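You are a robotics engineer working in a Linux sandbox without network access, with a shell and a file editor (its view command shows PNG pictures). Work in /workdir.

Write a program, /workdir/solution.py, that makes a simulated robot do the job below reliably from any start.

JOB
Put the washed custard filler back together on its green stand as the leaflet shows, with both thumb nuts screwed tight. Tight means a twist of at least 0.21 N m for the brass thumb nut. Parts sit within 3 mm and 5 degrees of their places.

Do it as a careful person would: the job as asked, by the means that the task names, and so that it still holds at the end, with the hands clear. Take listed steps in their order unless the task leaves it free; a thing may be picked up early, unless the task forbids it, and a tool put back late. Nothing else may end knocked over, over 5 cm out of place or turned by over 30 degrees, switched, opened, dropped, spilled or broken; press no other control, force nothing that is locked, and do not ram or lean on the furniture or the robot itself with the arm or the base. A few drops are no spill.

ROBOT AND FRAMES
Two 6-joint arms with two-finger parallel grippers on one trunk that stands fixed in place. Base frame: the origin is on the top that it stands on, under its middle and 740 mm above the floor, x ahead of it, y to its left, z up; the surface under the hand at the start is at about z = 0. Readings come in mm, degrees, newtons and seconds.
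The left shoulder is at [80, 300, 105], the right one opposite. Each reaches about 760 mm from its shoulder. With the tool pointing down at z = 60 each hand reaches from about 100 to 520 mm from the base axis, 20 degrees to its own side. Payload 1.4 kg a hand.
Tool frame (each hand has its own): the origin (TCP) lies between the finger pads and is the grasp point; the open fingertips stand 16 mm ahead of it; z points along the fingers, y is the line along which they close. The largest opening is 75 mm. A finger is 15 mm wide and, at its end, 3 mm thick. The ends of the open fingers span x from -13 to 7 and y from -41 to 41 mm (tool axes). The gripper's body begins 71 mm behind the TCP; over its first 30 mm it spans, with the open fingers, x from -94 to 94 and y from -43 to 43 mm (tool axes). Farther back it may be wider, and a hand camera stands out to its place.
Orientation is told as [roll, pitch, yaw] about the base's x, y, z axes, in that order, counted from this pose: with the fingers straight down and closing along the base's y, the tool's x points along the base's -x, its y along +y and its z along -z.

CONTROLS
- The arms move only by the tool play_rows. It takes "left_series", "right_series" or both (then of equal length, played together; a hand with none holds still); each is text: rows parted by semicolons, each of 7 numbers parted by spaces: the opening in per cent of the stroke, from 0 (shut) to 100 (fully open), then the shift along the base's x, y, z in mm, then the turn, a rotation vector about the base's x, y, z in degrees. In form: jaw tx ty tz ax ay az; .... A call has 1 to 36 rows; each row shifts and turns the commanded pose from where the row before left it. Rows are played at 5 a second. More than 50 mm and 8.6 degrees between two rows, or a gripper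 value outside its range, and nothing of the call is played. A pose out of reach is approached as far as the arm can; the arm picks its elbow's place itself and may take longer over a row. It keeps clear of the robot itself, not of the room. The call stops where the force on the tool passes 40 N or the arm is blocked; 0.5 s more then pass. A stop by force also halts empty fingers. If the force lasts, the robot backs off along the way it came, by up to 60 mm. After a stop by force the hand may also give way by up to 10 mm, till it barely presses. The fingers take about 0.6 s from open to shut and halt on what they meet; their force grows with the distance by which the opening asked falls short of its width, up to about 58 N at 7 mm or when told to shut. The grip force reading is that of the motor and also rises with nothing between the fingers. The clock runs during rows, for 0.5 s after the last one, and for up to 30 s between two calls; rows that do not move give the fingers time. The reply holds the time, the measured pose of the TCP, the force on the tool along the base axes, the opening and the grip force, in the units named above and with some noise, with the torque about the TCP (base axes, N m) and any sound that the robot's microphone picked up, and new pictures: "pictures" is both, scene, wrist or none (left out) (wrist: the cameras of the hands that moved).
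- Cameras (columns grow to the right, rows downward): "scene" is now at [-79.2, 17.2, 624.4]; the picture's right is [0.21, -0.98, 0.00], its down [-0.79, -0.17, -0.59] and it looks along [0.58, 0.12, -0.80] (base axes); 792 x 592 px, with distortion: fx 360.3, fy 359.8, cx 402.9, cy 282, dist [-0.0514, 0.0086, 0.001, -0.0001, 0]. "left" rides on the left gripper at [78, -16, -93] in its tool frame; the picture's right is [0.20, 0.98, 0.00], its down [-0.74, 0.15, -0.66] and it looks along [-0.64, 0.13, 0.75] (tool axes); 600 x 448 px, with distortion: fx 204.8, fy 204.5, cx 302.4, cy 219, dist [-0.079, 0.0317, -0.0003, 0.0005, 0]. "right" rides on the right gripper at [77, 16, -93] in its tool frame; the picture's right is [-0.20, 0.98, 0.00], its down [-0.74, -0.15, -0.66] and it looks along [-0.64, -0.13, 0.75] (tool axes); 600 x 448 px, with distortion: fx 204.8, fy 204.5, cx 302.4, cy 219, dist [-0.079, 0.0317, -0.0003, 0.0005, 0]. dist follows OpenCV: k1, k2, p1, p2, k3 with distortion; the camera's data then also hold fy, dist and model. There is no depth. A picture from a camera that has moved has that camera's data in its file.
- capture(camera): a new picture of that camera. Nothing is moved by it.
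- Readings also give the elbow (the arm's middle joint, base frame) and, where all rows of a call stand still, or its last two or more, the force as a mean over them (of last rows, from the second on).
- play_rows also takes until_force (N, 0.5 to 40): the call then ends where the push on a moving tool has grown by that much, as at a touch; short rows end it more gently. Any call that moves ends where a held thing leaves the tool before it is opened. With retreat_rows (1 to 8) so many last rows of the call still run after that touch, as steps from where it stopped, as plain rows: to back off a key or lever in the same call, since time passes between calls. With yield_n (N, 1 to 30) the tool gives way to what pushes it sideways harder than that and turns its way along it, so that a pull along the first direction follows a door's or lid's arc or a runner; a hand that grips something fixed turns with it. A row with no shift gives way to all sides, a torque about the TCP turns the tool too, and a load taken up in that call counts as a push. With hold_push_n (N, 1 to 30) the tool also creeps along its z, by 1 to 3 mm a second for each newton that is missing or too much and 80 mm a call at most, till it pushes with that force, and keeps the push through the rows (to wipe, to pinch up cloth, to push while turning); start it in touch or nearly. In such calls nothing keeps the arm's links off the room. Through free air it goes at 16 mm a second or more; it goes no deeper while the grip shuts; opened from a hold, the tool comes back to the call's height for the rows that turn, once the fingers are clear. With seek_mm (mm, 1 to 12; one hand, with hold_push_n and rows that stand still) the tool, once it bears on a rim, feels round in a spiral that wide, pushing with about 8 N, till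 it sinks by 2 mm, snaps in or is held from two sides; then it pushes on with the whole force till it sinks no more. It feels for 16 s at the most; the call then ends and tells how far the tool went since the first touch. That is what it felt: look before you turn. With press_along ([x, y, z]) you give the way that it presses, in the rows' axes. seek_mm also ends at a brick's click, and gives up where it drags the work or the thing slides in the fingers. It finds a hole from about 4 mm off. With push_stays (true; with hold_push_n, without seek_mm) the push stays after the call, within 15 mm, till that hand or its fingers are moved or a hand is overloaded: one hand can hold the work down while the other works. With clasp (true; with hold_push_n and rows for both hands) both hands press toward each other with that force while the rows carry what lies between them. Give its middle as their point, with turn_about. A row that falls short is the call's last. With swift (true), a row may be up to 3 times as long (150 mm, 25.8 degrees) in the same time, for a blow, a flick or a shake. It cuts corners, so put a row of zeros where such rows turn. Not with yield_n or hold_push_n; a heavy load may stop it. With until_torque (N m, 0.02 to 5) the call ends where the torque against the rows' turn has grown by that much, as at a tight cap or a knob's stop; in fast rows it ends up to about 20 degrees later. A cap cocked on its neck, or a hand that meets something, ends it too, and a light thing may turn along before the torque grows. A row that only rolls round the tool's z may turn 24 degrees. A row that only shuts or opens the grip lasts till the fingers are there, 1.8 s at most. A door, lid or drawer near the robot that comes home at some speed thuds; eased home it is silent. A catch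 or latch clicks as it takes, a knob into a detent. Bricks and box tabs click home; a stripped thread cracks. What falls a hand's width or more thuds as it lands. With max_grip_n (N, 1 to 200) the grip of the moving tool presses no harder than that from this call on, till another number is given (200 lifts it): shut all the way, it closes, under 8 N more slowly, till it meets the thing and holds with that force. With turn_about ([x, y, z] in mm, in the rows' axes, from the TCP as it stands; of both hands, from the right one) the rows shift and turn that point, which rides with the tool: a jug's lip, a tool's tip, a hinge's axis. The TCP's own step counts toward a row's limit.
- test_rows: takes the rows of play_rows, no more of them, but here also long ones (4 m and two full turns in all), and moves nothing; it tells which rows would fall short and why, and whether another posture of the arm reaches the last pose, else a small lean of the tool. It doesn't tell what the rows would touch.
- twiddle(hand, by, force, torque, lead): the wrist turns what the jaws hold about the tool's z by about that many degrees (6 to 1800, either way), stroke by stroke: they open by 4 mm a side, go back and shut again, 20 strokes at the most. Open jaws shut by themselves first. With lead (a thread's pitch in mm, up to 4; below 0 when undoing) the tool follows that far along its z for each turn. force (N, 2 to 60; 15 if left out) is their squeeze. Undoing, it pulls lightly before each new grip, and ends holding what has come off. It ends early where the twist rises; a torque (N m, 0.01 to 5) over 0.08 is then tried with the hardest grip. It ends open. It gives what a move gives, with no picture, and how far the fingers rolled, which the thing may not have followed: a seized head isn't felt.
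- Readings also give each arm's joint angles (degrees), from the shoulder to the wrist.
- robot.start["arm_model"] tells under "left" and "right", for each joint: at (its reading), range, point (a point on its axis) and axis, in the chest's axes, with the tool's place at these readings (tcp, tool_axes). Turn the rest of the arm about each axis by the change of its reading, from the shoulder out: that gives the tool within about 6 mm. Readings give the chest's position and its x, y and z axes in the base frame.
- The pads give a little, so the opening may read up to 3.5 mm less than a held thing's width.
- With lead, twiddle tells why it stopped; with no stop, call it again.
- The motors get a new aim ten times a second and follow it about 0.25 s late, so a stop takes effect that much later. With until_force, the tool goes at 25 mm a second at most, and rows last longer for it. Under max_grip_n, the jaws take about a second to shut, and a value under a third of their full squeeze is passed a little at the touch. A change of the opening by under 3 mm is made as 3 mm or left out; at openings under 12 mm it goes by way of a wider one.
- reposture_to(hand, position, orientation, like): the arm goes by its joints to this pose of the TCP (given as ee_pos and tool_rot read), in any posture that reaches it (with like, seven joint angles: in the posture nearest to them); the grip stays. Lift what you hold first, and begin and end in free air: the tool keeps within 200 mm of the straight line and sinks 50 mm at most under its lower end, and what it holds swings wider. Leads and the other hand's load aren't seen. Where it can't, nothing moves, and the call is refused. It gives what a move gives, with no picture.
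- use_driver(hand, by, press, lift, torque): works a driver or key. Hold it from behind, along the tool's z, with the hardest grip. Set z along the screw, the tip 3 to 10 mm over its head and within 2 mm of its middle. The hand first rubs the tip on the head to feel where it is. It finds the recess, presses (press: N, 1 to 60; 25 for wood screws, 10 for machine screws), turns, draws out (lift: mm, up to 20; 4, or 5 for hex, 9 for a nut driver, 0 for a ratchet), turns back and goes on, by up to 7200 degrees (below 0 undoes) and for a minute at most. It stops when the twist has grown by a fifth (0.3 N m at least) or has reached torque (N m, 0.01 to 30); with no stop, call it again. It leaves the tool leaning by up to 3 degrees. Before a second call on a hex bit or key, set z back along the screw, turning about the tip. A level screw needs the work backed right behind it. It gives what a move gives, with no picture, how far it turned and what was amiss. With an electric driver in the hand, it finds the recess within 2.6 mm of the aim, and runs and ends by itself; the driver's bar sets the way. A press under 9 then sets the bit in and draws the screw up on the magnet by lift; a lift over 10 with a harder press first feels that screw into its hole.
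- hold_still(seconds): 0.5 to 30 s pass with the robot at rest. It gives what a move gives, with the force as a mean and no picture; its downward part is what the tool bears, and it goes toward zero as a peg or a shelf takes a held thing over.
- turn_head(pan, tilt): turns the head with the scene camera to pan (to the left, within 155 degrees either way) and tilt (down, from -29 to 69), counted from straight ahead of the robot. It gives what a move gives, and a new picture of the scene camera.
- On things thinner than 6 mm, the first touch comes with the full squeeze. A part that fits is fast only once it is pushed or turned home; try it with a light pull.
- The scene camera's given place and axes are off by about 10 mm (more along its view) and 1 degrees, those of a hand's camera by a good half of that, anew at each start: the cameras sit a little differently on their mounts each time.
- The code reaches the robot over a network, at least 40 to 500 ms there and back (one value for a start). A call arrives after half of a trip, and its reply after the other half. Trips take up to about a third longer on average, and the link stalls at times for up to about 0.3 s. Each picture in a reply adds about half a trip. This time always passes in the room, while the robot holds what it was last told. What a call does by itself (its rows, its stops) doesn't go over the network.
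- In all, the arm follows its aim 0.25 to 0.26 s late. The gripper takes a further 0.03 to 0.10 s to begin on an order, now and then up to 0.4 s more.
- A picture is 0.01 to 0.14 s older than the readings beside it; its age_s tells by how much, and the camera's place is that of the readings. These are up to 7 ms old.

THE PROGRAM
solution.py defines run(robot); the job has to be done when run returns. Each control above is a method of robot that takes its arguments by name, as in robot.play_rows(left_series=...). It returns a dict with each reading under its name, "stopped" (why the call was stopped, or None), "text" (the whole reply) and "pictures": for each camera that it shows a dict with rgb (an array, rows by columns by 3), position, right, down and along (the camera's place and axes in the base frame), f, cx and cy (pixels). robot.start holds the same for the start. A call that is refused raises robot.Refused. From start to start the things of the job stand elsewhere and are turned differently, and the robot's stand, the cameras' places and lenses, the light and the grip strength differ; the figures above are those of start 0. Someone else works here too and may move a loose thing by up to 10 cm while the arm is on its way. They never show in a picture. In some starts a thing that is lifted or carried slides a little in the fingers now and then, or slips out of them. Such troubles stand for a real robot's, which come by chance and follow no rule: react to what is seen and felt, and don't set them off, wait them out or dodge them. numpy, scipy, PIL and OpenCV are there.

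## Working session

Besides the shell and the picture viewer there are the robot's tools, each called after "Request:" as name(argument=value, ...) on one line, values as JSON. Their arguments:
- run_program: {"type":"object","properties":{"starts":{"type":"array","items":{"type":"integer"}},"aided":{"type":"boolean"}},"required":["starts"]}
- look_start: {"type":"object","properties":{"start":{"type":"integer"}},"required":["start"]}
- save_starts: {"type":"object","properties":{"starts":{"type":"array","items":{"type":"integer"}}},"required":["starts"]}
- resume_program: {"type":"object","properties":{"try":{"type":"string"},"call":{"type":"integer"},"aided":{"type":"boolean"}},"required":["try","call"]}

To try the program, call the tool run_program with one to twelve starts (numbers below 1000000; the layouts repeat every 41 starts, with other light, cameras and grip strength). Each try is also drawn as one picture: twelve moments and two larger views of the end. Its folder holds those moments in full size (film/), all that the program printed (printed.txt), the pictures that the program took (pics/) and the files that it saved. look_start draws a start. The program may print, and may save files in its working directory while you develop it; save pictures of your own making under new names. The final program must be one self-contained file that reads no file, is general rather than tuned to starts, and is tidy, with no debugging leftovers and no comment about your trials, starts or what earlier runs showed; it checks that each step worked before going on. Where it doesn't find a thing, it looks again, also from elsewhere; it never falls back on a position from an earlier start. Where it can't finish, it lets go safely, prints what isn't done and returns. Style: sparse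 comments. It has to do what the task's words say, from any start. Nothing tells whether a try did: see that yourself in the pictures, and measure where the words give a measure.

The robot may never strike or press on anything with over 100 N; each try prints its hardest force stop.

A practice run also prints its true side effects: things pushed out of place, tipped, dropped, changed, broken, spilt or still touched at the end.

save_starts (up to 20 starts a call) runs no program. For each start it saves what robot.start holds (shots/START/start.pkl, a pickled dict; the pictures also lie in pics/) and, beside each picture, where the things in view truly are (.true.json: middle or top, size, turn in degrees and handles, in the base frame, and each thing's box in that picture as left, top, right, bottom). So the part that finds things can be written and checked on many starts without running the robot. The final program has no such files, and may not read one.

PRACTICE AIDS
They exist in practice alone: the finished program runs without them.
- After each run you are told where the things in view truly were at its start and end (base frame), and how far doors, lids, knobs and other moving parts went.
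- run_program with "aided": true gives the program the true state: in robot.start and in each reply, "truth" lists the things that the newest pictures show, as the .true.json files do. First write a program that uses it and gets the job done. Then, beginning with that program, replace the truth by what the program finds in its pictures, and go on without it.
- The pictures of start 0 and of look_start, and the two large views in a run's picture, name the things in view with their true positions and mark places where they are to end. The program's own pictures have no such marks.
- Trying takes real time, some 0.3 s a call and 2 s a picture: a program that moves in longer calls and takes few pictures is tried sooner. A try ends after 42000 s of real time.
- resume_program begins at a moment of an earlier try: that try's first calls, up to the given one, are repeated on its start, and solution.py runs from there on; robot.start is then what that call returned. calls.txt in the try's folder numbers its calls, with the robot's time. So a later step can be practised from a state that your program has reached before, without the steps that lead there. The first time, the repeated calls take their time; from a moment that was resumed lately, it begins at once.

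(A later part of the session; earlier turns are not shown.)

```bash
cd /workdir && cat src/p7_job.py src/dev.py src/x1.py src/x2.py build.py ed.py off.py sim.py t3.py all.sh last.sh
```

```text
# ---------------------------------------------------------------- the job

class Lost(Trouble):
    pass


class Job:
    def __init__(self, robot):
        self.robot, self.world = robot, World(robot)
        self.arms, self.calibration = self.world.arms, self.world.calibration

    def move(self, arm, path, **options):
        ran = arm.follow(path, **options)
        self.check_hold(arm)
        if not ran:
            raise Trouble(f'the {arm.name} arm was stopped: {arm.reply["stopped"]}')

    def check_hold(self, arm):
        if arm.held and abs(arm.opening - FITS[arm.held.kind][0]) > 7:
            raise Lost(f'the {arm.held.kind} is not in the fingers')

    def travel(self, arm, goal, margin=25., **options):
        if abs(goal - arm.angles()).max() > .3:
            self.move(arm, arm.swing(Planner(self.world, arm).route(goal, margin)), **options)

    def park(self, arm):
        if not parked(arm):
            self.travel(arm, PARK)

    def take_turn(self, arm):
        self.park(self.arms[arm is self.arms[0]])

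    def slide(self, arm, M, step=8., **options):
        self.move(arm, arm.straight(arm.tool(), M, step), **options)

    def overview(self, pan, tilt=53):
        reply = self.robot.turn_head(pan=pan, tilt=tilt)
        for arm in self.arms:
            arm.read(reply)
        return self.world.scene_view(reply['pictures']['scene'])

    def scan(self, view):
        world = self.world
        for kind in world.missing():
            world.discover(view, kind)
            if kind == 'plate' and world.count('plate') and 'rails' not in world.fixtures:
                world.find_rails([view])

    def prepare(self):
        world = self.world
        for arm in self.arms:
            world.gauge_gripper(arm)
        view = world.scene_view(self.robot.start['pictures']['scene'])
        world.find_stand(view)
        world.find_leaflet(view)
        for arm in self.arms:
            self.move(arm, arm.swing([arm.angles(), arm.angles() - [0, 30, 0, 0, 0, 0], PARK]))
        view = self.overview(8)
        if not (world.has_stand and world.gauge(view) or world.find_stand(view)):
            raise Trouble('the stand is not to be seen')
        world.find_leaflet(view)
        self.scan(view)
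        views = []
        points = apply(self.calibration.stand(), np.vstack([box((-55, 55), (-140, 0, 140), [8]), box([0], STUDS, (SHELF, STUD_TOP))]))
        for arm in self.arms:
            self.take_turn(arm)
            tried, good = [], 0
            while good < 5 and len(tried) < 9:
                q = Planner(world, arm).vantage(points, tried, 50 if good < 2 else 30)
                tried.append(q)
                self.travel(arm, q, 45 if good < 2 else 25, picture=True)
                view = world.wrist_view(arm)
                if world.gauge(view):
                    good += 1
                    views.append(view)
        self.park(arm)
        world.parts, world.fixtures = [], {}
        view = self.overview(8)
        world.gauge(view)
        world.find_leaflet(view)
        self.scan(view)
        for view in views:
            world.review(view)
            self.scan(view)

    def look(self, arm):
        view = self.world.wrist_view(arm)
        if visible_edges(self.world.prepare(view, stand=False), STAND, self.calibration.stand())[2] > .25:
            self.world.gauge(view)
        return view

    def above(self, arm, M, height):
        """Joint angles that put the tool over M at a height, leaning outward as far as that takes."""
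        outward = heading(M[:3, 3] - [60, 300 * arm.side, 0])
        planner = Planner(self.world, arm)
        for more, higher in product(range(0, 50, 5), (0, 25, 60)):
            N = nudge(M, np.r_[0, 0, height + higher - M[2, 3], about(2, outward) @ [0, -more, 0]])
            q = arm.solve(N)
            if leeway(q) > 0 and planner.gap(q, arm.opening) > 12:
                return q
        raise Trouble('no room over the place')

    def pick(self, arm, part, plan):
        world, kind = self.world, part.kind
        self.take_turn(arm)
        arm.jaw = open_width(kind)
        grasp = plan()[1]
        self.travel(arm, self.above(arm, grasp, max(125, grasp[2, 3] + 45)), picture=True)
        view = self.look(arm)
        if not world.refine(view, part, 8):
            raise Lost(f'the {kind} is not where it was')
        world.review(view)
        _, grasp, place = plan()
        grip = inverse(grasp) @ part.pose
        self.travel(arm, arm.run_up(shifted(grasp, 35 * UP))[0], 12)
        arm.settle(shifted(grasp, 30 * UP), 1.5, tries=1, picture=True)
        before = part.pose
        if not world.refine(self.look(arm), part, 2):
            raise Lost(f'the {kind} is not where it was')
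        grasp = part.pose @ inverse(before) @ grasp
        self.slide(arm, shifted(grasp, 6 * UP), 5, still=0)
        arm.settle(grasp, .9, tries=3)
        arm.play(still=6, jaws=[0] * 6, max_grip_n=FITS[kind][2])
        arm.held, arm.grip, part.arm = part, inverse(arm.tool()) @ part.pose, arm
        arm.grip[1, 3] -= apply(arm.grip, [0, 0, FITS[kind][1] + 9])[1]
        arm.taken = arm.grip
        self.check_hold(arm)
        self.slide(arm, shifted(arm.tool(), 40 * UP), 6)
        return place

    def aimed(self, arm, seat, height, aside=(0, 0)):
        """The tool's pose that holds the part over its seat with its foot at a height."""
        return self.calibration.stand() @ shifted(seat, [*aside, height - seat[2, 3]]) @ inverse(arm.grip)

    def foot(self, arm):
        return inverse(self.calibration.stand()) @ arm.tool() @ arm.grip

    def inspect(self, arm):
        view = self.look(arm)
        if not self.world.weigh(view, arm):
            raise Lost(f'the {arm.held.kind} is not seen in the fingers')

    def enter(self, arm, seat, depth=7.):
        kind = arm.held.kind
        entry = FITS[kind][3]
        guides = [[0, y, 0] for y in {'gasket': STUDS, 'plate': STUDS, 'bar': STATIONS}.get(kind, [0])]
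        self.travel(arm, arm.solve(self.aimed(arm, seat, entry + 16)), picture=True)
        self.inspect(arm)
        for attempt in range(8):
            for _ in range(2):
                arm.settle(self.aimed(arm, seat, entry + 4), .6, apply(arm.grip, guides))
                self.inspect(arm)
                if length((apply(self.foot(arm), guides) - apply(seat, guides))[:, :2]).max() < .9:
                    break
            arm.shift(self.aimed(arm, seat, entry - depth))
            if apply(self.foot(arm), guides)[:, 2].max() < entry - depth / 2:
                return
            self.slide(arm, self.aimed(arm, seat, entry + 8), 4)
        raise Trouble(f'the {kind} does not go in')

    def lower(self, arm, seat):
        arm.shift(self.aimed(arm, seat, seat[2, 3] + DROPS[arm.held.kind]), 3)

    def release(self, arm):
        part, seat = arm.held, self.foot(arm)
        arm.relax()
        arm.set_jaw(open_width(part.kind, 12))
        part.seat, part.arm, arm.held = seat, None, None
        self.slide(arm, shifted(arm.tool(), 35 * UP), 6, picture=True)

    def install(self, kind, y=0):
        world = self.world
        entry, height = FITS[kind][3:]
        places = self.calibration.stand() @ settings(kind, pose([0, y, height]))
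        rise = entry - height + 20
        options = [(plan_move(world, arm, part, places, rise)[0], k, j) for k, arm in enumerate(self.arms)
                   for j, part in enumerate(world.parts) if part.kind == kind and part.seat is None]
        cost, k, j = min(options)
        if cost == np.inf:
            raise Trouble(f'no way to bring the {kind}')
        arm, part = self.arms[k], world.parts[j]
        place = self.pick(arm, part, lambda: plan_move(world, arm, part, places, rise))
        seat = pose([0, y, height], about(2, heading((inverse(self.calibration.stand()) @ place)[:3, 0])))
        if kind in STRIPS:
            seat = pose([0, y, height], about(2, 0 if seat[0, 0] > 0 else 180))
        self.enter(arm, seat)
        self.lower(arm, seat)
        self.release(arm)
        part.seat = seat
        self.verify(arm, part, seat)

    def verify(self, arm, part, seat):
        found = self.world.seated(self.look(arm), part, seat, 25)
        say('seated', part.kind, None if found is None else offset(found, seat))
        if found is not None and found[2, 3] > seat[2, 3] + 1.8 and part.kind == 'nozzle':
            part.seat = found
            self.press(arm, part, seat)
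            part.seat = seat
            say('seated', offset(self.world.seated(self.look(arm), part, seat, 25), seat))

    def press(self, arm, part, seat):
        """Pushes a tight part home with the ends of the fingers."""
        stand, top = self.calibration.stand(), part.shape.high[2]
        arm.jaw = 17
        tools = np.array([stand @ part.seat @ pose([0, 0, top]) @ pose(R=facing(yaw, tilt)) @ pose([-4, 0, -15.5])
                          for tilt in TILTS[:3] for yaw in range(0, 360, 15)])
        M = tools[Planner(self.world, arm, [part]).best(tools, 17, 20, np.repeat(TILTS[:3], 24))[1]]
        self.travel(arm, arm.run_up(shifted(M, 12 * UP))[0], 8)
        arm.settle(shifted(M, 3 * UP), .8, tries=2)
        home = shifted(M, (seat[2, 3] - part.seat[2, 3]) * UP)
        for before, force in zip(PUSHES, PUSHES[1:]):
            path = np.tile(arm.solve(home), (8, 1))
            ran = arm.play(arm.aims(path, np.linspace(before, force, 8))[0], 2)
            say('press', force, offset(arm.tool(), home), arm.force)
            if not ran or arm.tool()[2, 3] < home[2, 3] - .5:
                break
        arm.relax()
        arm.shift(shifted(home, 35 * UP), 6, picture=True)

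    def screw(self, nut, lowest=CLAMPED - 2, firm=False):
        """Turns a nut down to a height or till it resists; tells whether it does and how far it was turned."""
        y = nut.seat[1, 3]
        plans = [plan_strokes(self.world, arm, nut, self.calibration.stand() @ pose([0, y, CLAMPED])) for arm in self.arms]
        arm, (sweep, tilt, yaw) = max(zip(self.arms, plans), key=lambda option: option[1][0] + 35 * (not parked(option[0])))
        if sweep <= 0:
            raise Trouble('a nut cannot be turned')

        def at(angle, higher=0.):
            height = max(nut.seat[2, 3] - PITCH * angle / 360, CLAMPED) + higher
            return self.calibration.stand() @ pose([0, y, height]) @ holding('nut', yaw - angle, tilt)

        def arc(start, end, step=7.):
            return arm.solve(np.array([at(a) for a in np.linspace(start, end, int(abs(end - start) / step) + 2)[1:]]))

        self.take_turn(arm)
        arm.jaw = open_width('nut', 14)
        self.travel(arm, arm.run_up(at(0, 24))[0], 15)
        arm.settle(at(0, 16), 1.2, tries=2, picture=True)
        self.look(arm)
        arm.shift(at(0), 3)
        resists, turned = False, 0.
        while not resists and nut.seat[2, 3] > lowest + .05:
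            end = min(sweep, (nut.seat[2, 3] - lowest) / PITCH * 360)
            arm.play(still=6, jaws=[0] * 6, max_grip_n=200 if firm else 25)
            if abs(arm.opening - FITS['nut'][0]) > 5:
                raise Lost('the nut is not on its stud')
            arm.play(arm.aims(arc(0, end, 1.8 if firm else 7), 1)[0], 1, until_torque=TWIST if firm else .15)
            angle = max(-offset(arm.tool(), at(0))[5], 0)
            say('stroke', round(angle, 1), nut.seat[2, 3].round(2), arm.force, arm.moment, arm.opening)
            resists = 'torque' in str(arm.reply['stopped']) or not firm and arm.moment[2] > .22
            if resists:
                arm.relax()
            arm.set_jaw(open_width('nut', 14))
            nut.seat, turned = shifted(nut.seat, -PITCH * angle / 360 * UP), turned + angle
            if not resists and nut.seat[2, 3] > lowest + .05:
                self.move(arm, arc(angle, 0))
        self.slide(arm, shifted(arm.tool(), 24 * UP), 6, picture=True)
        return resists, turned


# ---- dev hooks
import pickle, time, os, sys
np.set_printoptions(precision=2, suppress=True, linewidth=190)
REC = []
def draw(view, items, scale=1.5):
    im = cv2.resize(np.uint8(view.image[..., ::-1].clip(0, 255)), None, fx=scale, fy=scale, interpolation=cv2.INTER_CUBIC)
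    for shape, M, col in items:
        for u in (view.project(visible_edges(view, shape, M)[0]) + .5) * scale - .5:
            if 0 <= u[0] < im.shape[1] - 1 and 0 <= u[1] < im.shape[0] - 1: im[int(round(u[1])), int(round(u[0]))] = col
    return im
class Spy:
    def __init__(s, robot, calls=0): s.r, s.start, s.Refused, s.calls, s.t, s.pics = robot, robot.start, robot.Refused, calls, 0, 0
    def __getattr__(s, name):
        if name.startswith('_'): raise AttributeError(name)
        def call(**kw):
            r = getattr(s.r, name)(**kw); s.calls += 1; s.t = r.get('time_s', s.t); s.pics += bool(r.get('pictures'))
            if r.get('stopped') or any('reach' in k or 'sound' in k or 'heard' in k for k in r): say('!!', name, r.get('stopped'), {k: str(v)[:100] for k, v in r.items() if 'reach' in k or 'sound' in k or 'heard' in k})
            return r
        return call
SPY = None
def say(*a): print('[%d %.0fs p%d]' % (SPY.calls, SPY.t, SPY.pics), *a, flush=True)
def keep(tag, view, **more):
    d = dict(tag=tag, image=np.uint8(view.image.clip(0, 255).round()), raw=view.raw, pose=view.pose, focal=view.focal, middle=view.middle, lens=view.lens, call=SPY.calls, **more)
    d.pop('image'); os.makedirs('v', exist_ok=True); pickle.dump(d, open('v/%03d_%s.pkl' % (SPY.pics, tag), 'wb'))
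def snap(tag, view, items):
    os.makedirs('o', exist_ok=True); cv2.imwrite('o/%03d_%s.jpg' % (SPY.pics, tag), draw(view, items), [1, 93])
_vi = View.__init__
def vi(s, picture, *a): _vi(s, picture, *a); s.raw = np.asarray(picture['rgb'])
View.__init__ = vi
_g = World.gauge
def g(s, view):
    before = inverse(view.eye(s.calibration.x)) @ s.calibration.stand(); ok = _g(s, view); M = s.calibration.stand()
    if VERBOSE or not ok: say('gauge', ok, np.array(quality([view], STAND, M)), 'jump', offset(view.pose @ before, M), 'stand', M[:2, 3], round(heading(M[:3, 0]), 2))
    snap('stand', view, [(STAND, M, (0, 255, 255))]); return ok
World.gauge = g
_r = World.refine
def r(s, view, part, sigma):
    before = part.pose; ok = _r(s, view, part, sigma)
    if sigma != 6 and (VERBOSE or not ok): say('refine', part.kind, ok, np.array(quality([view], part.shape, part.pose)), 'at', part.pose[:3, 3], 'lean %.1f' % lean(part.pose), 'jump', offset(part.pose, before))
    if sigma != 6: snap(part.kind, view, [(part.shape, part.pose, (0, 255, 255))]); keep(part.kind, view, M=part.pose)
    return ok
World.refine = r
_s = Arm.settle
def st(s, M, *a, **k):
    n = SPY.calls; ok = _s(s, M, *a, **k)
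    if VERBOSE: say('settle', ok, SPY.calls - n, offset(s.tool(), M))
    return ok
Arm.settle = st
_w = World.weigh
def wg(s, view, arm):
    g0 = arm.grip; ok = _w(s, view, arm); M = view.pose @ inverse(s.calibration.mount(arm.side)) @ arm.grip; F = inverse(s.calibration.stand()) @ M
    if VERBOSE or not ok: say('weigh', arm.held.kind, ok, np.array(quality([view], arm.held.shape, M)), 'jump', offset(arm.grip, g0), 'foot', F[:3, 3], 'up', np.degrees(F[:2, 2]))
    snap('held', view, [(arm.held.shape, M, (0, 255, 255))]); keep('held_' + arm.held.kind, view, M=M, tool=M @ inverse(arm.grip), opening=arm.opening, side=arm.side); return ok
World.weigh = wg
_se = World.seated
def se(s, view, part, seat, proud):
    r = _se(s, view, part, seat, proud); M = s.calibration.stand() @ (seat if r is None else r)
    if VERBOSE: say('   q', np.array(quality([view], part.shape, M)))
    snap('seat', view, [(part.shape, M, (0, 255, 255))]); keep('seat_' + part.kind, view, M=M, S=s.calibration.stand()); return r
World.seated = se
_p = Arm.play
def pl(s, aims=(), still=0, **k):
    ok = _p(s, aims, still, **k)
    with open('plays.pkl', 'ab') as f: pickle.dump(dict(call=SPY.calls, side=s.side, aim=s.aim, q=s.q, force=s.force, moment=s.moment, lag=s.lag.copy(), held=s.held and s.held.kind, ok=ok, still=still), f)
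    if VERBOSE and (s.held or 'max_grip_n' in k):
        F = inverse(s.calibration.stand()) @ s.tool() @ s.grip if s.held else s.tool()
        say('   play', s.name[0], 'foot' if s.held else 'tool', F[:3, 3], np.degrees(F[:2, 2]).round(1), 'yaw %.1f' % heading(F[:3, 0]), 'pull', s.pull().round(1), 'F', s.force, 'op', s.opening, s.reply[s.name + '_grasp_force'])
    return ok
Arm.play = pl
_pm = plan_move
def plan_move(world, part, places, rise, arms=None):
    t = time.process_time(); r = _pm(world, part, places, rise, arms)
    if VERBOSE: say('plan', part.kind, part.pose[:2, 3].round(), 'cost %.0f' % r[0], '' if r[1] is None else (r[1].name, r[1].solve(r[2]).round(), holdinfo(part, r[2])), '%.1fs' % (time.process_time() - t))
    return r
def holdinfo(part, T):
    H = inverse(part.pose) @ T; t = np.degrees(np.arctan2(-H[2, 0], -H[2, 2]))
    return '%.0f' % t + ('/%.0f' % apply(H, PAD)[1] if part.kind in STRIPS else '') + 'f' * bool(abs(H[2, 1]) > .7)
VERBOSE = True
def inventory(w): say('parts', [(p.kind, *p.pose[:3, 3].round().astype(int).tolist(), round(float(p.match), 1)) for p in w.parts], 'missing', w.missing(), list(w.fixtures))
def checkpoint(job, tag):
    w = job.world
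    d = dict(calls=SPY.calls, pics=SPY.pics, cal=job.calibration.__dict__, has=w.has_stand, bound=w.bound, start=job.robot.start,
             parts=[{k: (v.name if k == 'arm' and v else v) for k, v in p.__dict__.items() if k != 'shape'} for p in w.parts], fixtures={k: v[1] for k, v in w.fixtures.items()},
             arms=[{k: v for k, v in a.__dict__.items() if k not in ('robot', 'calibration', 'held', 'reply')} for a in job.arms])
    pickle.dump(d, open('ck_%s.pkl' % tag, 'wb')); say('checkpoint', tag)
def restore(robot, path):
    global SPY
    d = pickle.load(open(path, 'rb')); SPY = Spy(robot, d['calls']); SPY.pics = d['pics']; SPY.start = d['start']; job = Job(SPY); w = job.world
    job.calibration.__dict__.update(d['cal']); w.has_stand, w.bound = d['has'], d['bound']; w.fixtures = {k: (dict(rails=RAILS, leaflet=LEAFLET)[k], M) for k, M in d['fixtures'].items()}
    for a, e in zip(job.arms, d['arms']): a.__dict__.update(e); a.reply = {}
    for e in d['parts']:
        p = Part(e['kind'], e['pose']); p.__dict__.update(e); w.parts.append(p)
        if p.arm: p.arm = [a for a in job.arms if a.name == p.arm][0]; p.arm.held = p
    return job
def fresh(robot):
    global SPY
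    SPY = Spy(robot); return Job(SPY)

def tr(arm, name):
    return [(t['centre'], t['yaw'], t['tilt']) for t in arm.reply.get('truth', []) if name in t['name'] and t['centre'][2] > 100]
def run(robot):
    global VERBOSE
    job = restore(robot, '/workdir/runs/041_start0/ck_loose.pkl'); w = job.world; cal = job.calibration; VERBOSE = False
    a, b = sorted([p for p in w.parts if p.kind == 'nut'], key=lambda p: p.seat[1, 3])
    say(job.screw(a, 152.25)); say(job.screw(b)); say(job.screw(a)); say(job.screw(a, firm=True)); say(job.screw(b, firm=True)); say(job.screw(a, firm=True))
    checkpoint(job, 'tight')
    for y in STATIONS:
        job.install('piston', y); say([tr(a, 'piston') for a in job.arms])
    checkpoint(job, 'piston')
    job.install('bar'); say([tr(a, 'bar') for a in job.arms])
def show(job, arm, part):
    w = job.world; other = job.arms[arm is job.arms[0]]
    best = None
    for k in range(4000):
        R = facing(-arm.side * RNG.uniform(20, 70), RNG.uniform(60, 90), RNG.uniform(-10, 10))
        M = pose([RNG.uniform(300, 420), RNG.uniform(-30, 30), RNG.uniform(300, 380)], R)
        q = arm.solve(M)
        if leeway(q) > 5 and Planner(w, arm).gap(q, arm.opening, 61) > 60: break
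    job.travel(arm, q, picture=True); view = w.wrist_view(arm); w.bodies()
    keep('own_' + part.kind, view, M=part.pose)
    mount = job.calibration.mount(other.side)
    for el in (0, -35, -70, 45):
        w.bodies(); pl = Planner(w, other); mid = part.middle(); found = None
        view = View(job.robot.start['pictures'][other.name], pose())
        for k in range(30000):
            az, e = RNG.uniform(0, 360), el + RNG.uniform(-1, 1) * (6 + k / 1200)
            d = part.pose[:3, :3] @ about(2, az) @ about(1, -e) @ [1, 0, 0]
            far = RNG.uniform(1, 1.3) * {'bar': 90, 'piston': 85}.get(part.kind, 60) * (1 + k / 40000)
            ray = np.array([RNG.uniform(-.5, .5), RNG.uniform(-.7, -.2), 1]); ray /= length(ray)
            C = Rotation.align_vectors([-d], [ray])[0].as_matrix(); C = turn(d * RNG.uniform(0, 360)) @ C
            cam = pose(mid + far * d, C); M = cam @ inverse(mount); q = other.solve(M)
            if not leeway(q) > 3: continue
            view.pose, view.bodies = cam, other.hand(M, other.opening)[:2] + arm.hand(arm.tool(), arm.opening)
            if visible_edges(view, part.shape, part.pose)[2] < (.6 if part.kind != 'bar' else .4): continue
            if pl.gap(q, other.opening, 15) > 14: found = q; break
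        if found is None: say('no view', el); continue
        try: job.travel(other, found, 20, picture=True)
        except Trouble as t: say(t); continue
        view = w.wrist_view(other); keep('show_' + part.kind, view, M=part.pose); snap('show', view, [(part.shape, part.pose, (0, 255, 255))]); say('view', part.kind, round(e), round(far))
    job.park(other)
def run(robot):
    global VERBOSE
    job = restore(robot, '/workdir/runs/011_start0/ck_ready.pkl'); w = job.world; VERBOSE = False
    for kind in ('nozzle', 'valve', 'barrel', 'piston', 'nut', 'bar'):
        try:
            opts = [(plan_move(w, arm, p, np.array([p.pose]), 45)[0], k, j) for k, arm in enumerate(job.arms) for j, p in enumerate(w.parts) if p.kind == kind]
            c, k, j = min(opts); arm, part = job.arms[k], w.parts[j]; say(kind, c, arm.name)
            job.pick(arm, part, lambda: plan_move(w, arm, part, np.array([part.pose]), 45))
            T = arm.tool(); q = arm.angles(); say('opening', arm.opening)
            show(job, arm, part)
            job.travel(arm, q); arm.settle(shifted(T, -3 * UP), 1); job.slide(arm, shifted(T, -38 * UP), 4)
            arm.set_jaw(open_width(kind)); w.bodies(); part.arm = arm.held = None
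            job.slide(arm, shifted(arm.tool(), 50 * UP), 6)
        except Trouble as t:
            say('trouble', t); return
import glob,sys
parts=sorted(glob.glob('/workdir/src/p*.py'))
src=''.join(open(p).read() for p in parts)
open('/workdir/lib.py','w').write(src)
extra=''.join(open('/workdir/src/'+f).read() for f in sys.argv[1:] if f!='-')
if sys.argv[1:]: open('/workdir/solution.py','w').write(src+extra)
def sub(f,*pairs):
    f='/workdir/src/'+f;s=open(f).read()
    for a,b in zip(pairs[::2],pairs[1::2]):
        if s.count(a)!=1: print('!! %d matches in %s: %s'%(s.count(a),f,a[:70]))
        else: s=s.replace(a,b)
    open(f,'w').write(s)
def add(f,t): open('/workdir/src/'+f,'a').write(t)
def func(f,text):
    """replace (or append) the def/class whose header starts text"""
    import re
    f='/workdir/src/'+f;s=open(f).read();text=text.strip('\n')+'\n';head=text.split('\n')[0];ind=len(head)-len(head.lstrip());key=re.match(r'\s*(def \w+\(|class \w+)',head).group(0)
    L=s.split('\n');I=[i for i,l in enumerate(L) if l.startswith(key)]
    if len(I)>1: print('!! ambiguous',key);return
    if not I: s=s.rstrip('\n')+'\n'+('\n' if ind else '\n\n')+text
    else:
        i=I[0];j=i+1
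        while j<len(L) and (not L[j].strip() or len(L[j])-len(L[j].lstrip())>ind): j+=1
        while not L[j-1].strip(): j-=1
        s='\n'.join(L[:i]+text.rstrip('\n').split('\n')+L[j:])
    open(f,'w').write(s)
"""offline: job = at('033_start0','barrel')"""
import os,sys,subprocess
os.chdir('/workdir')
import glob
src=''.join(open(p).read() for p in sorted(glob.glob('/workdir/src/p*.py')))+open('/workdir/src/dev.py').read()
exec(compile(src,'offsrc','exec'))
from mont import mont
class Dummy:
    Refused=Exception; start=None
def at(run,tag):
    os.makedirs('/tmp/off',exist_ok=True); os.chdir('/tmp/off')
    return restore(Dummy(),'/workdir/runs/%s/ck_%s.pkl'%(run,tag))
"""offline worlds from the saved starts"""
from off import *
from tab import things
import off
class R:
    Refused=Exception
def truth_pose(t):
    kind=t['name'].split()[-1];c=np.array(t['centre'],float);sh=SHAPES[kind]
    if kind in STRIPS:
        Rm=about(2,t['yaw']+90)
        if t['tilt']>30: Rm=Rm@about(1,t['tilt'])
    else: Rm=about(2,t['yaw'])@about(1,t['tilt'])
    return kind,pose(c-Rm@sh.centre,Rm)
def world(s,cache={}):
    r=R();r.start=pickle.load(open('/workdir/shots/%d/start.pkl'%s,'rb'));os.makedirs('/tmp/off',exist_ok=True);os.chdir('/tmp/off')
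    job=fresh(r);off.VERBOSE=False;w=job.world;T=things(s) if os.chdir('/workdir') is None else 0;os.chdir('/tmp/off')
    st=[t for t in T if 'stand' in t['name']][0]
    job.calibration.origin=pose([*st['centre'][:2],0],about(2,st['yaw']+90));w.has_stand=True
    job.calibration.P[66:72,66:72]=np.eye(6)*1e-4
    view=w.scene_view(r.start['pictures']['scene']);w.gauge(view)
    for t in T:
        if t['name'].split()[-1] in FITS: w.parts.append(Part(*truth_pose(t)))
    pl=[p for p in w.parts if p.kind=='plate'][0];d=np.round((pl.pose[:2,3]-[345,-260])/50)*50
    w.fixtures['rails']=RAILS,pose([345+d[0],-260+d[1],0]);w.parts.append(Part('rack',pose([275+d[0],350+d[1],0])))
    f='/workdir/shots/%d/extra.pkl'%s
    if not os.path.exists(f):
        w.find_leaflet(view);n=len(w.parts)
        for k in w.missing(): w.discover(view,k)
        pickle.dump((w.fixtures.get('leaflet',(0,None))[1],[(p.kind,p.pose) for p in w.parts[n:]]),open(f,'wb'));w.parts=w.parts[:n]
    L,more=pickle.load(open(f,'rb'))
    if L is not None: w.fixtures['leaflet']=LEAFLET,L
    w.parts+=[Part(*m) for m in more];w.keep_bound()
    for a in job.arms: a.q=PARK.copy();a.aim=PARK.copy()
    job.view=view
    return job
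from sim import *
E4=float(os.environ.get('E4',0))
for s in map(int,sys.argv[1:]):
    t0=time.time();job=world(s);w=job.world;out=[]
    for side in (1,-1): job.calibration.x[job.calibration.block(side,0)][3]=E4
    for kind,ys in (('gasket',[0]),('nozzle',STATIONS),('valve',STATIONS),('barrel',STATIONS),('plate',[0]),('nut',STUDS),('piston',STATIONS),('bar',[0])):
      ys=list(ys);F=FITS[kind];rise=F.entry-F.release+12
      while ys:
        P=[p for p in w.parts if p.kind==kind and p.seat is None]
        pl=lambda y:job.calibration.stand()@settings(kind,pose([0,y,F.release]))
        if P:
            C={(i,y):plan_move(w,p,pl(y),rise) for i,p in enumerate(P) for y in ys}
            perm=min(permutations(ys),key=lambda pm:sum(min(C[i,y][0],200) for i,y in zip(range(len(P)),pm)))
            i,y=min(zip(range(len(P)),perm),key=lambda k:C[k][0]);p=P[i];c,a,T=C[i,y]
            if c<np.inf:
                if kind in STRIPS or c>70 or holdinfo(p,T)[0]=='-': out.append('%s:%s%.0f(%s)'%(kind[:3],a.name[0].upper(),c,holdinfo(p,T)))
            else:
                t=time.time();r=None
                for n,stops in enumerate(rests(w,p)):
                    c,a,T=plan_move(w,p,stops,40)
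                    if c<np.inf and onward(w,p,stops,pl(y),rise): r=n;break
                out.append(kind.upper()+'!' if r is None else '%s:relay%d%s(%s)'%(kind[:3],r,a.name[0].upper(),holdinfo(p,T)))
        else: p=Part(kind,pose());w.parts.append(p);y=ys[0]
        ys.remove(y);p.seat=pose([0,y,F.seat if kind!='nut' else 152])
        if kind=='nut':
            sw=max(int(plan_strokes(w,a,p,job.calibration.stand()@pose([0,y,152]))[0]) for a in job.arms)
            if sw<120: out.append('sweep%d'%sw)
    print(s,' '.join(out),'%.0fs'%(time.time()-t0),flush=True)
#!/bin/bash
(python $1 $(seq 0 2 ${2:-40}) > /tmp/a.txt 2>&1 & python $1 $(seq 1 2 ${2:-40}) > /tmp/b.txt 2>&1; wait); sort -n -s /tmp/a.txt /tmp/b.txt
#!/bin/bash
d=$(ls -d /workdir/runs/* | tail -1); echo $d; cat $d/printed.txt | sed 's/  */ /g; s/\[ /[/g; s/ \]/]/g; s/array//g'
```

View /workdir/start0/pics/000_scene.png

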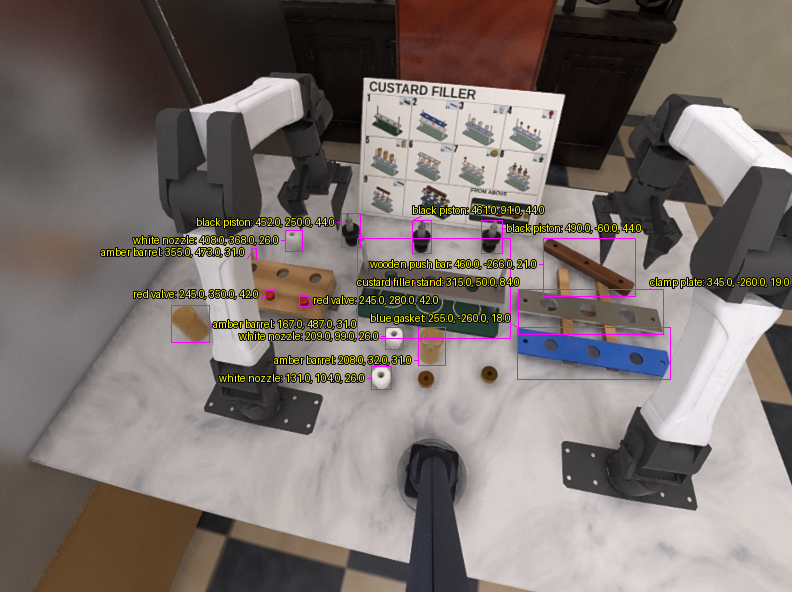

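```bash
cd /workdir && cat tab.py dbg.py mont.py plays.py; ls runs | tail -50; ls runs/043_start0 runs/043_start0/o | head -80; df -h /workdir | tail -1
```

```text
import json,glob,sys
def things(s):
    out={}
    for c in ['scene','left','right']:
        try: d=json.load(open(f'shots/{s}/pics/000_{c}.true.json'))
        except: continue
        for t in d['things']:
            out[(t['name'],tuple(t['centre']))]=t
    return sorted(out.values(),key=lambda t:t['name'])
if __name__=='__main__':
  for s in map(int,sys.argv[1:]):
    print('==',s)
    for t in things(s):
        print('  ',t['name'],[int(x) for x in t['centre']],[int(x) for x in t['size']],t['yaw'],t['tilt'],t['foot_top_z'],{k:v for k,v in t.items() if k not in('name','centre','size','yaw','tilt','foot_top_z','box')} or '')
import pickle,cv2,numpy as np
import lib
from lib import *
from mont import mont
np.set_printoptions(precision=2,suppress=True,linewidth=200)
def given(p): return pose(p['position'],Rotation.from_matrix(np.array([p['right'],p['down'],p['along']]).T).as_matrix())
def draw(view,items,scale=2,im=None,col=(0,255,255)):
    if im is None: im=cv2.resize(np.uint8(view.image[...,::-1].clip(0,255)),None,fx=scale,fy=scale,interpolation=cv2.INTER_CUBIC)
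    for shape,M,*c in items:
        X=visible_edges(view,shape,M)[0] if len(shape.edges) else apply(M,shape.surface())
        for u in (view.project(X)+.5)*scale-.5:
            if 0<=u[0]<im.shape[1]-1 and 0<=u[1]<im.shape[0]-1: im[int(round(u[1])),int(round(u[0]))]=c[0] if c else col
    return im
def armbodies(d,h):
    s=SIDES[h];L=links(s,np.delete(d[h+'_joint angles'],2))
    return list(zip(LINKS,L))+[(fingers(75),L[3]),(palm(s),L[3]),(camera(s),L[3]),(PEDESTAL,pose([60,300*s,0]))]
import cv2,sys,numpy as np
def mont(files,out,cols=2,scale=1.0,crop=None,labels=None):
    ims=[]
    for i,f in enumerate(files):
        im=cv2.imread(f) if isinstance(f,str) else f.copy()
        if crop: im=im[crop[1]:crop[3],crop[0]:crop[2]]
        im=cv2.resize(im,None,fx=scale,fy=scale,interpolation=cv2.INTER_CUBIC if scale>1 else cv2.INTER_AREA)
        l=labels[i] if labels else (f[-34:] if isinstance(f,str) else str(i))
        cv2.putText(im,l,(4,14),0,0.45,(0,0,0),3);cv2.putText(im,l,(4,14),0,0.45,(0,255,255),1)
        ims.append(im)
    h=max(i.shape[0] for i in ims);w=max(i.shape[1] for i in ims)
    rows=(len(ims)+cols-1)//cols
    M=np.zeros((rows*h,cols*w,3),np.uint8)
    for k,im in enumerate(ims): M[k//cols*h:k//cols*h+im.shape[0],k%cols*w:k%cols*w+im.shape[1]]=im
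    cv2.imwrite(out,M)
if __name__=='__main__':
    mont(sys.argv[4:],sys.argv[1],int(sys.argv[2]),float(sys.argv[3]))
import pickle,sys,numpy as np
from lib import *
np.set_printoptions(precision=1,suppress=True,linewidth=200)
def load(run):
    f=open('/workdir/runs/%s/plays.pkl'%run,'rb');P=[]
    while 1:
        try:P.append(pickle.load(f))
        except EOFError:return P
if __name__=='__main__':
    for p in load(sys.argv[1]):
        if int(sys.argv[2])<=p['call']<=int(sys.argv[3]): print(p['call'],p['side'],p['held'],forward(p['side'],p['q'])[:3,3],'F',p['force'],p['ok'])
002_start1
005_start0
006_start0
007_start0
008_start0
009_start0
010_start0
011_start0
012_start0
013_start0
014_start0
015_start0
016_start0
017_start0
018_start0
019_start0
020_start0
021_start0
022_start0
023_start0
024_start0
025_start0
026_start0
027_start0
028_start2
028_start3
028_start4
029_start0
030_start4
031_start0
032_start0
033_start0
034_start0
035_start0
036_start0
037_start0
038_start0
039_start0
040_start0
041_start0
042_start0
043_start0
runs/043_start0:
calls.txt
ck_piston.pkl
ck_tight.pkl
film
film.png
o
pics
plays.pkl
printed.txt
solution.py
v

runs/043_start0/o:
102_stand.jpg
108_stand.jpg
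111_stand.jpg
117_stand.jpg
119_piston.jpg
120_piston.jpg
121_held.jpg
121_stand.jpg
122_held.jpg
122_stand.jpg
123_seat.jpg
124_piston.jpg
125_piston.jpg
126_held.jpg
127_held.jpg
127_stand.jpg
128_seat.jpg
129_piston.jpg
130_piston.jpg
130_stand.jpg
131_held.jpg
131_stand.jpg
132_held.jpg
132_stand.jpg
133_seat.jpg
133_stand.jpg
134_bar.jpg
134_stand.jpg
135_bar.jpg
135_stand.jpg
136_held.jpg
137_held.jpg
138_held.jpg
139_held.jpg
140_held.jpg
141_held.jpg
142_held.jpg
143_held.jpg
144_held.jpg
145_held.jpg
146_held.jpg
/dev/vda        252G  2.2G   79G   3% /
```

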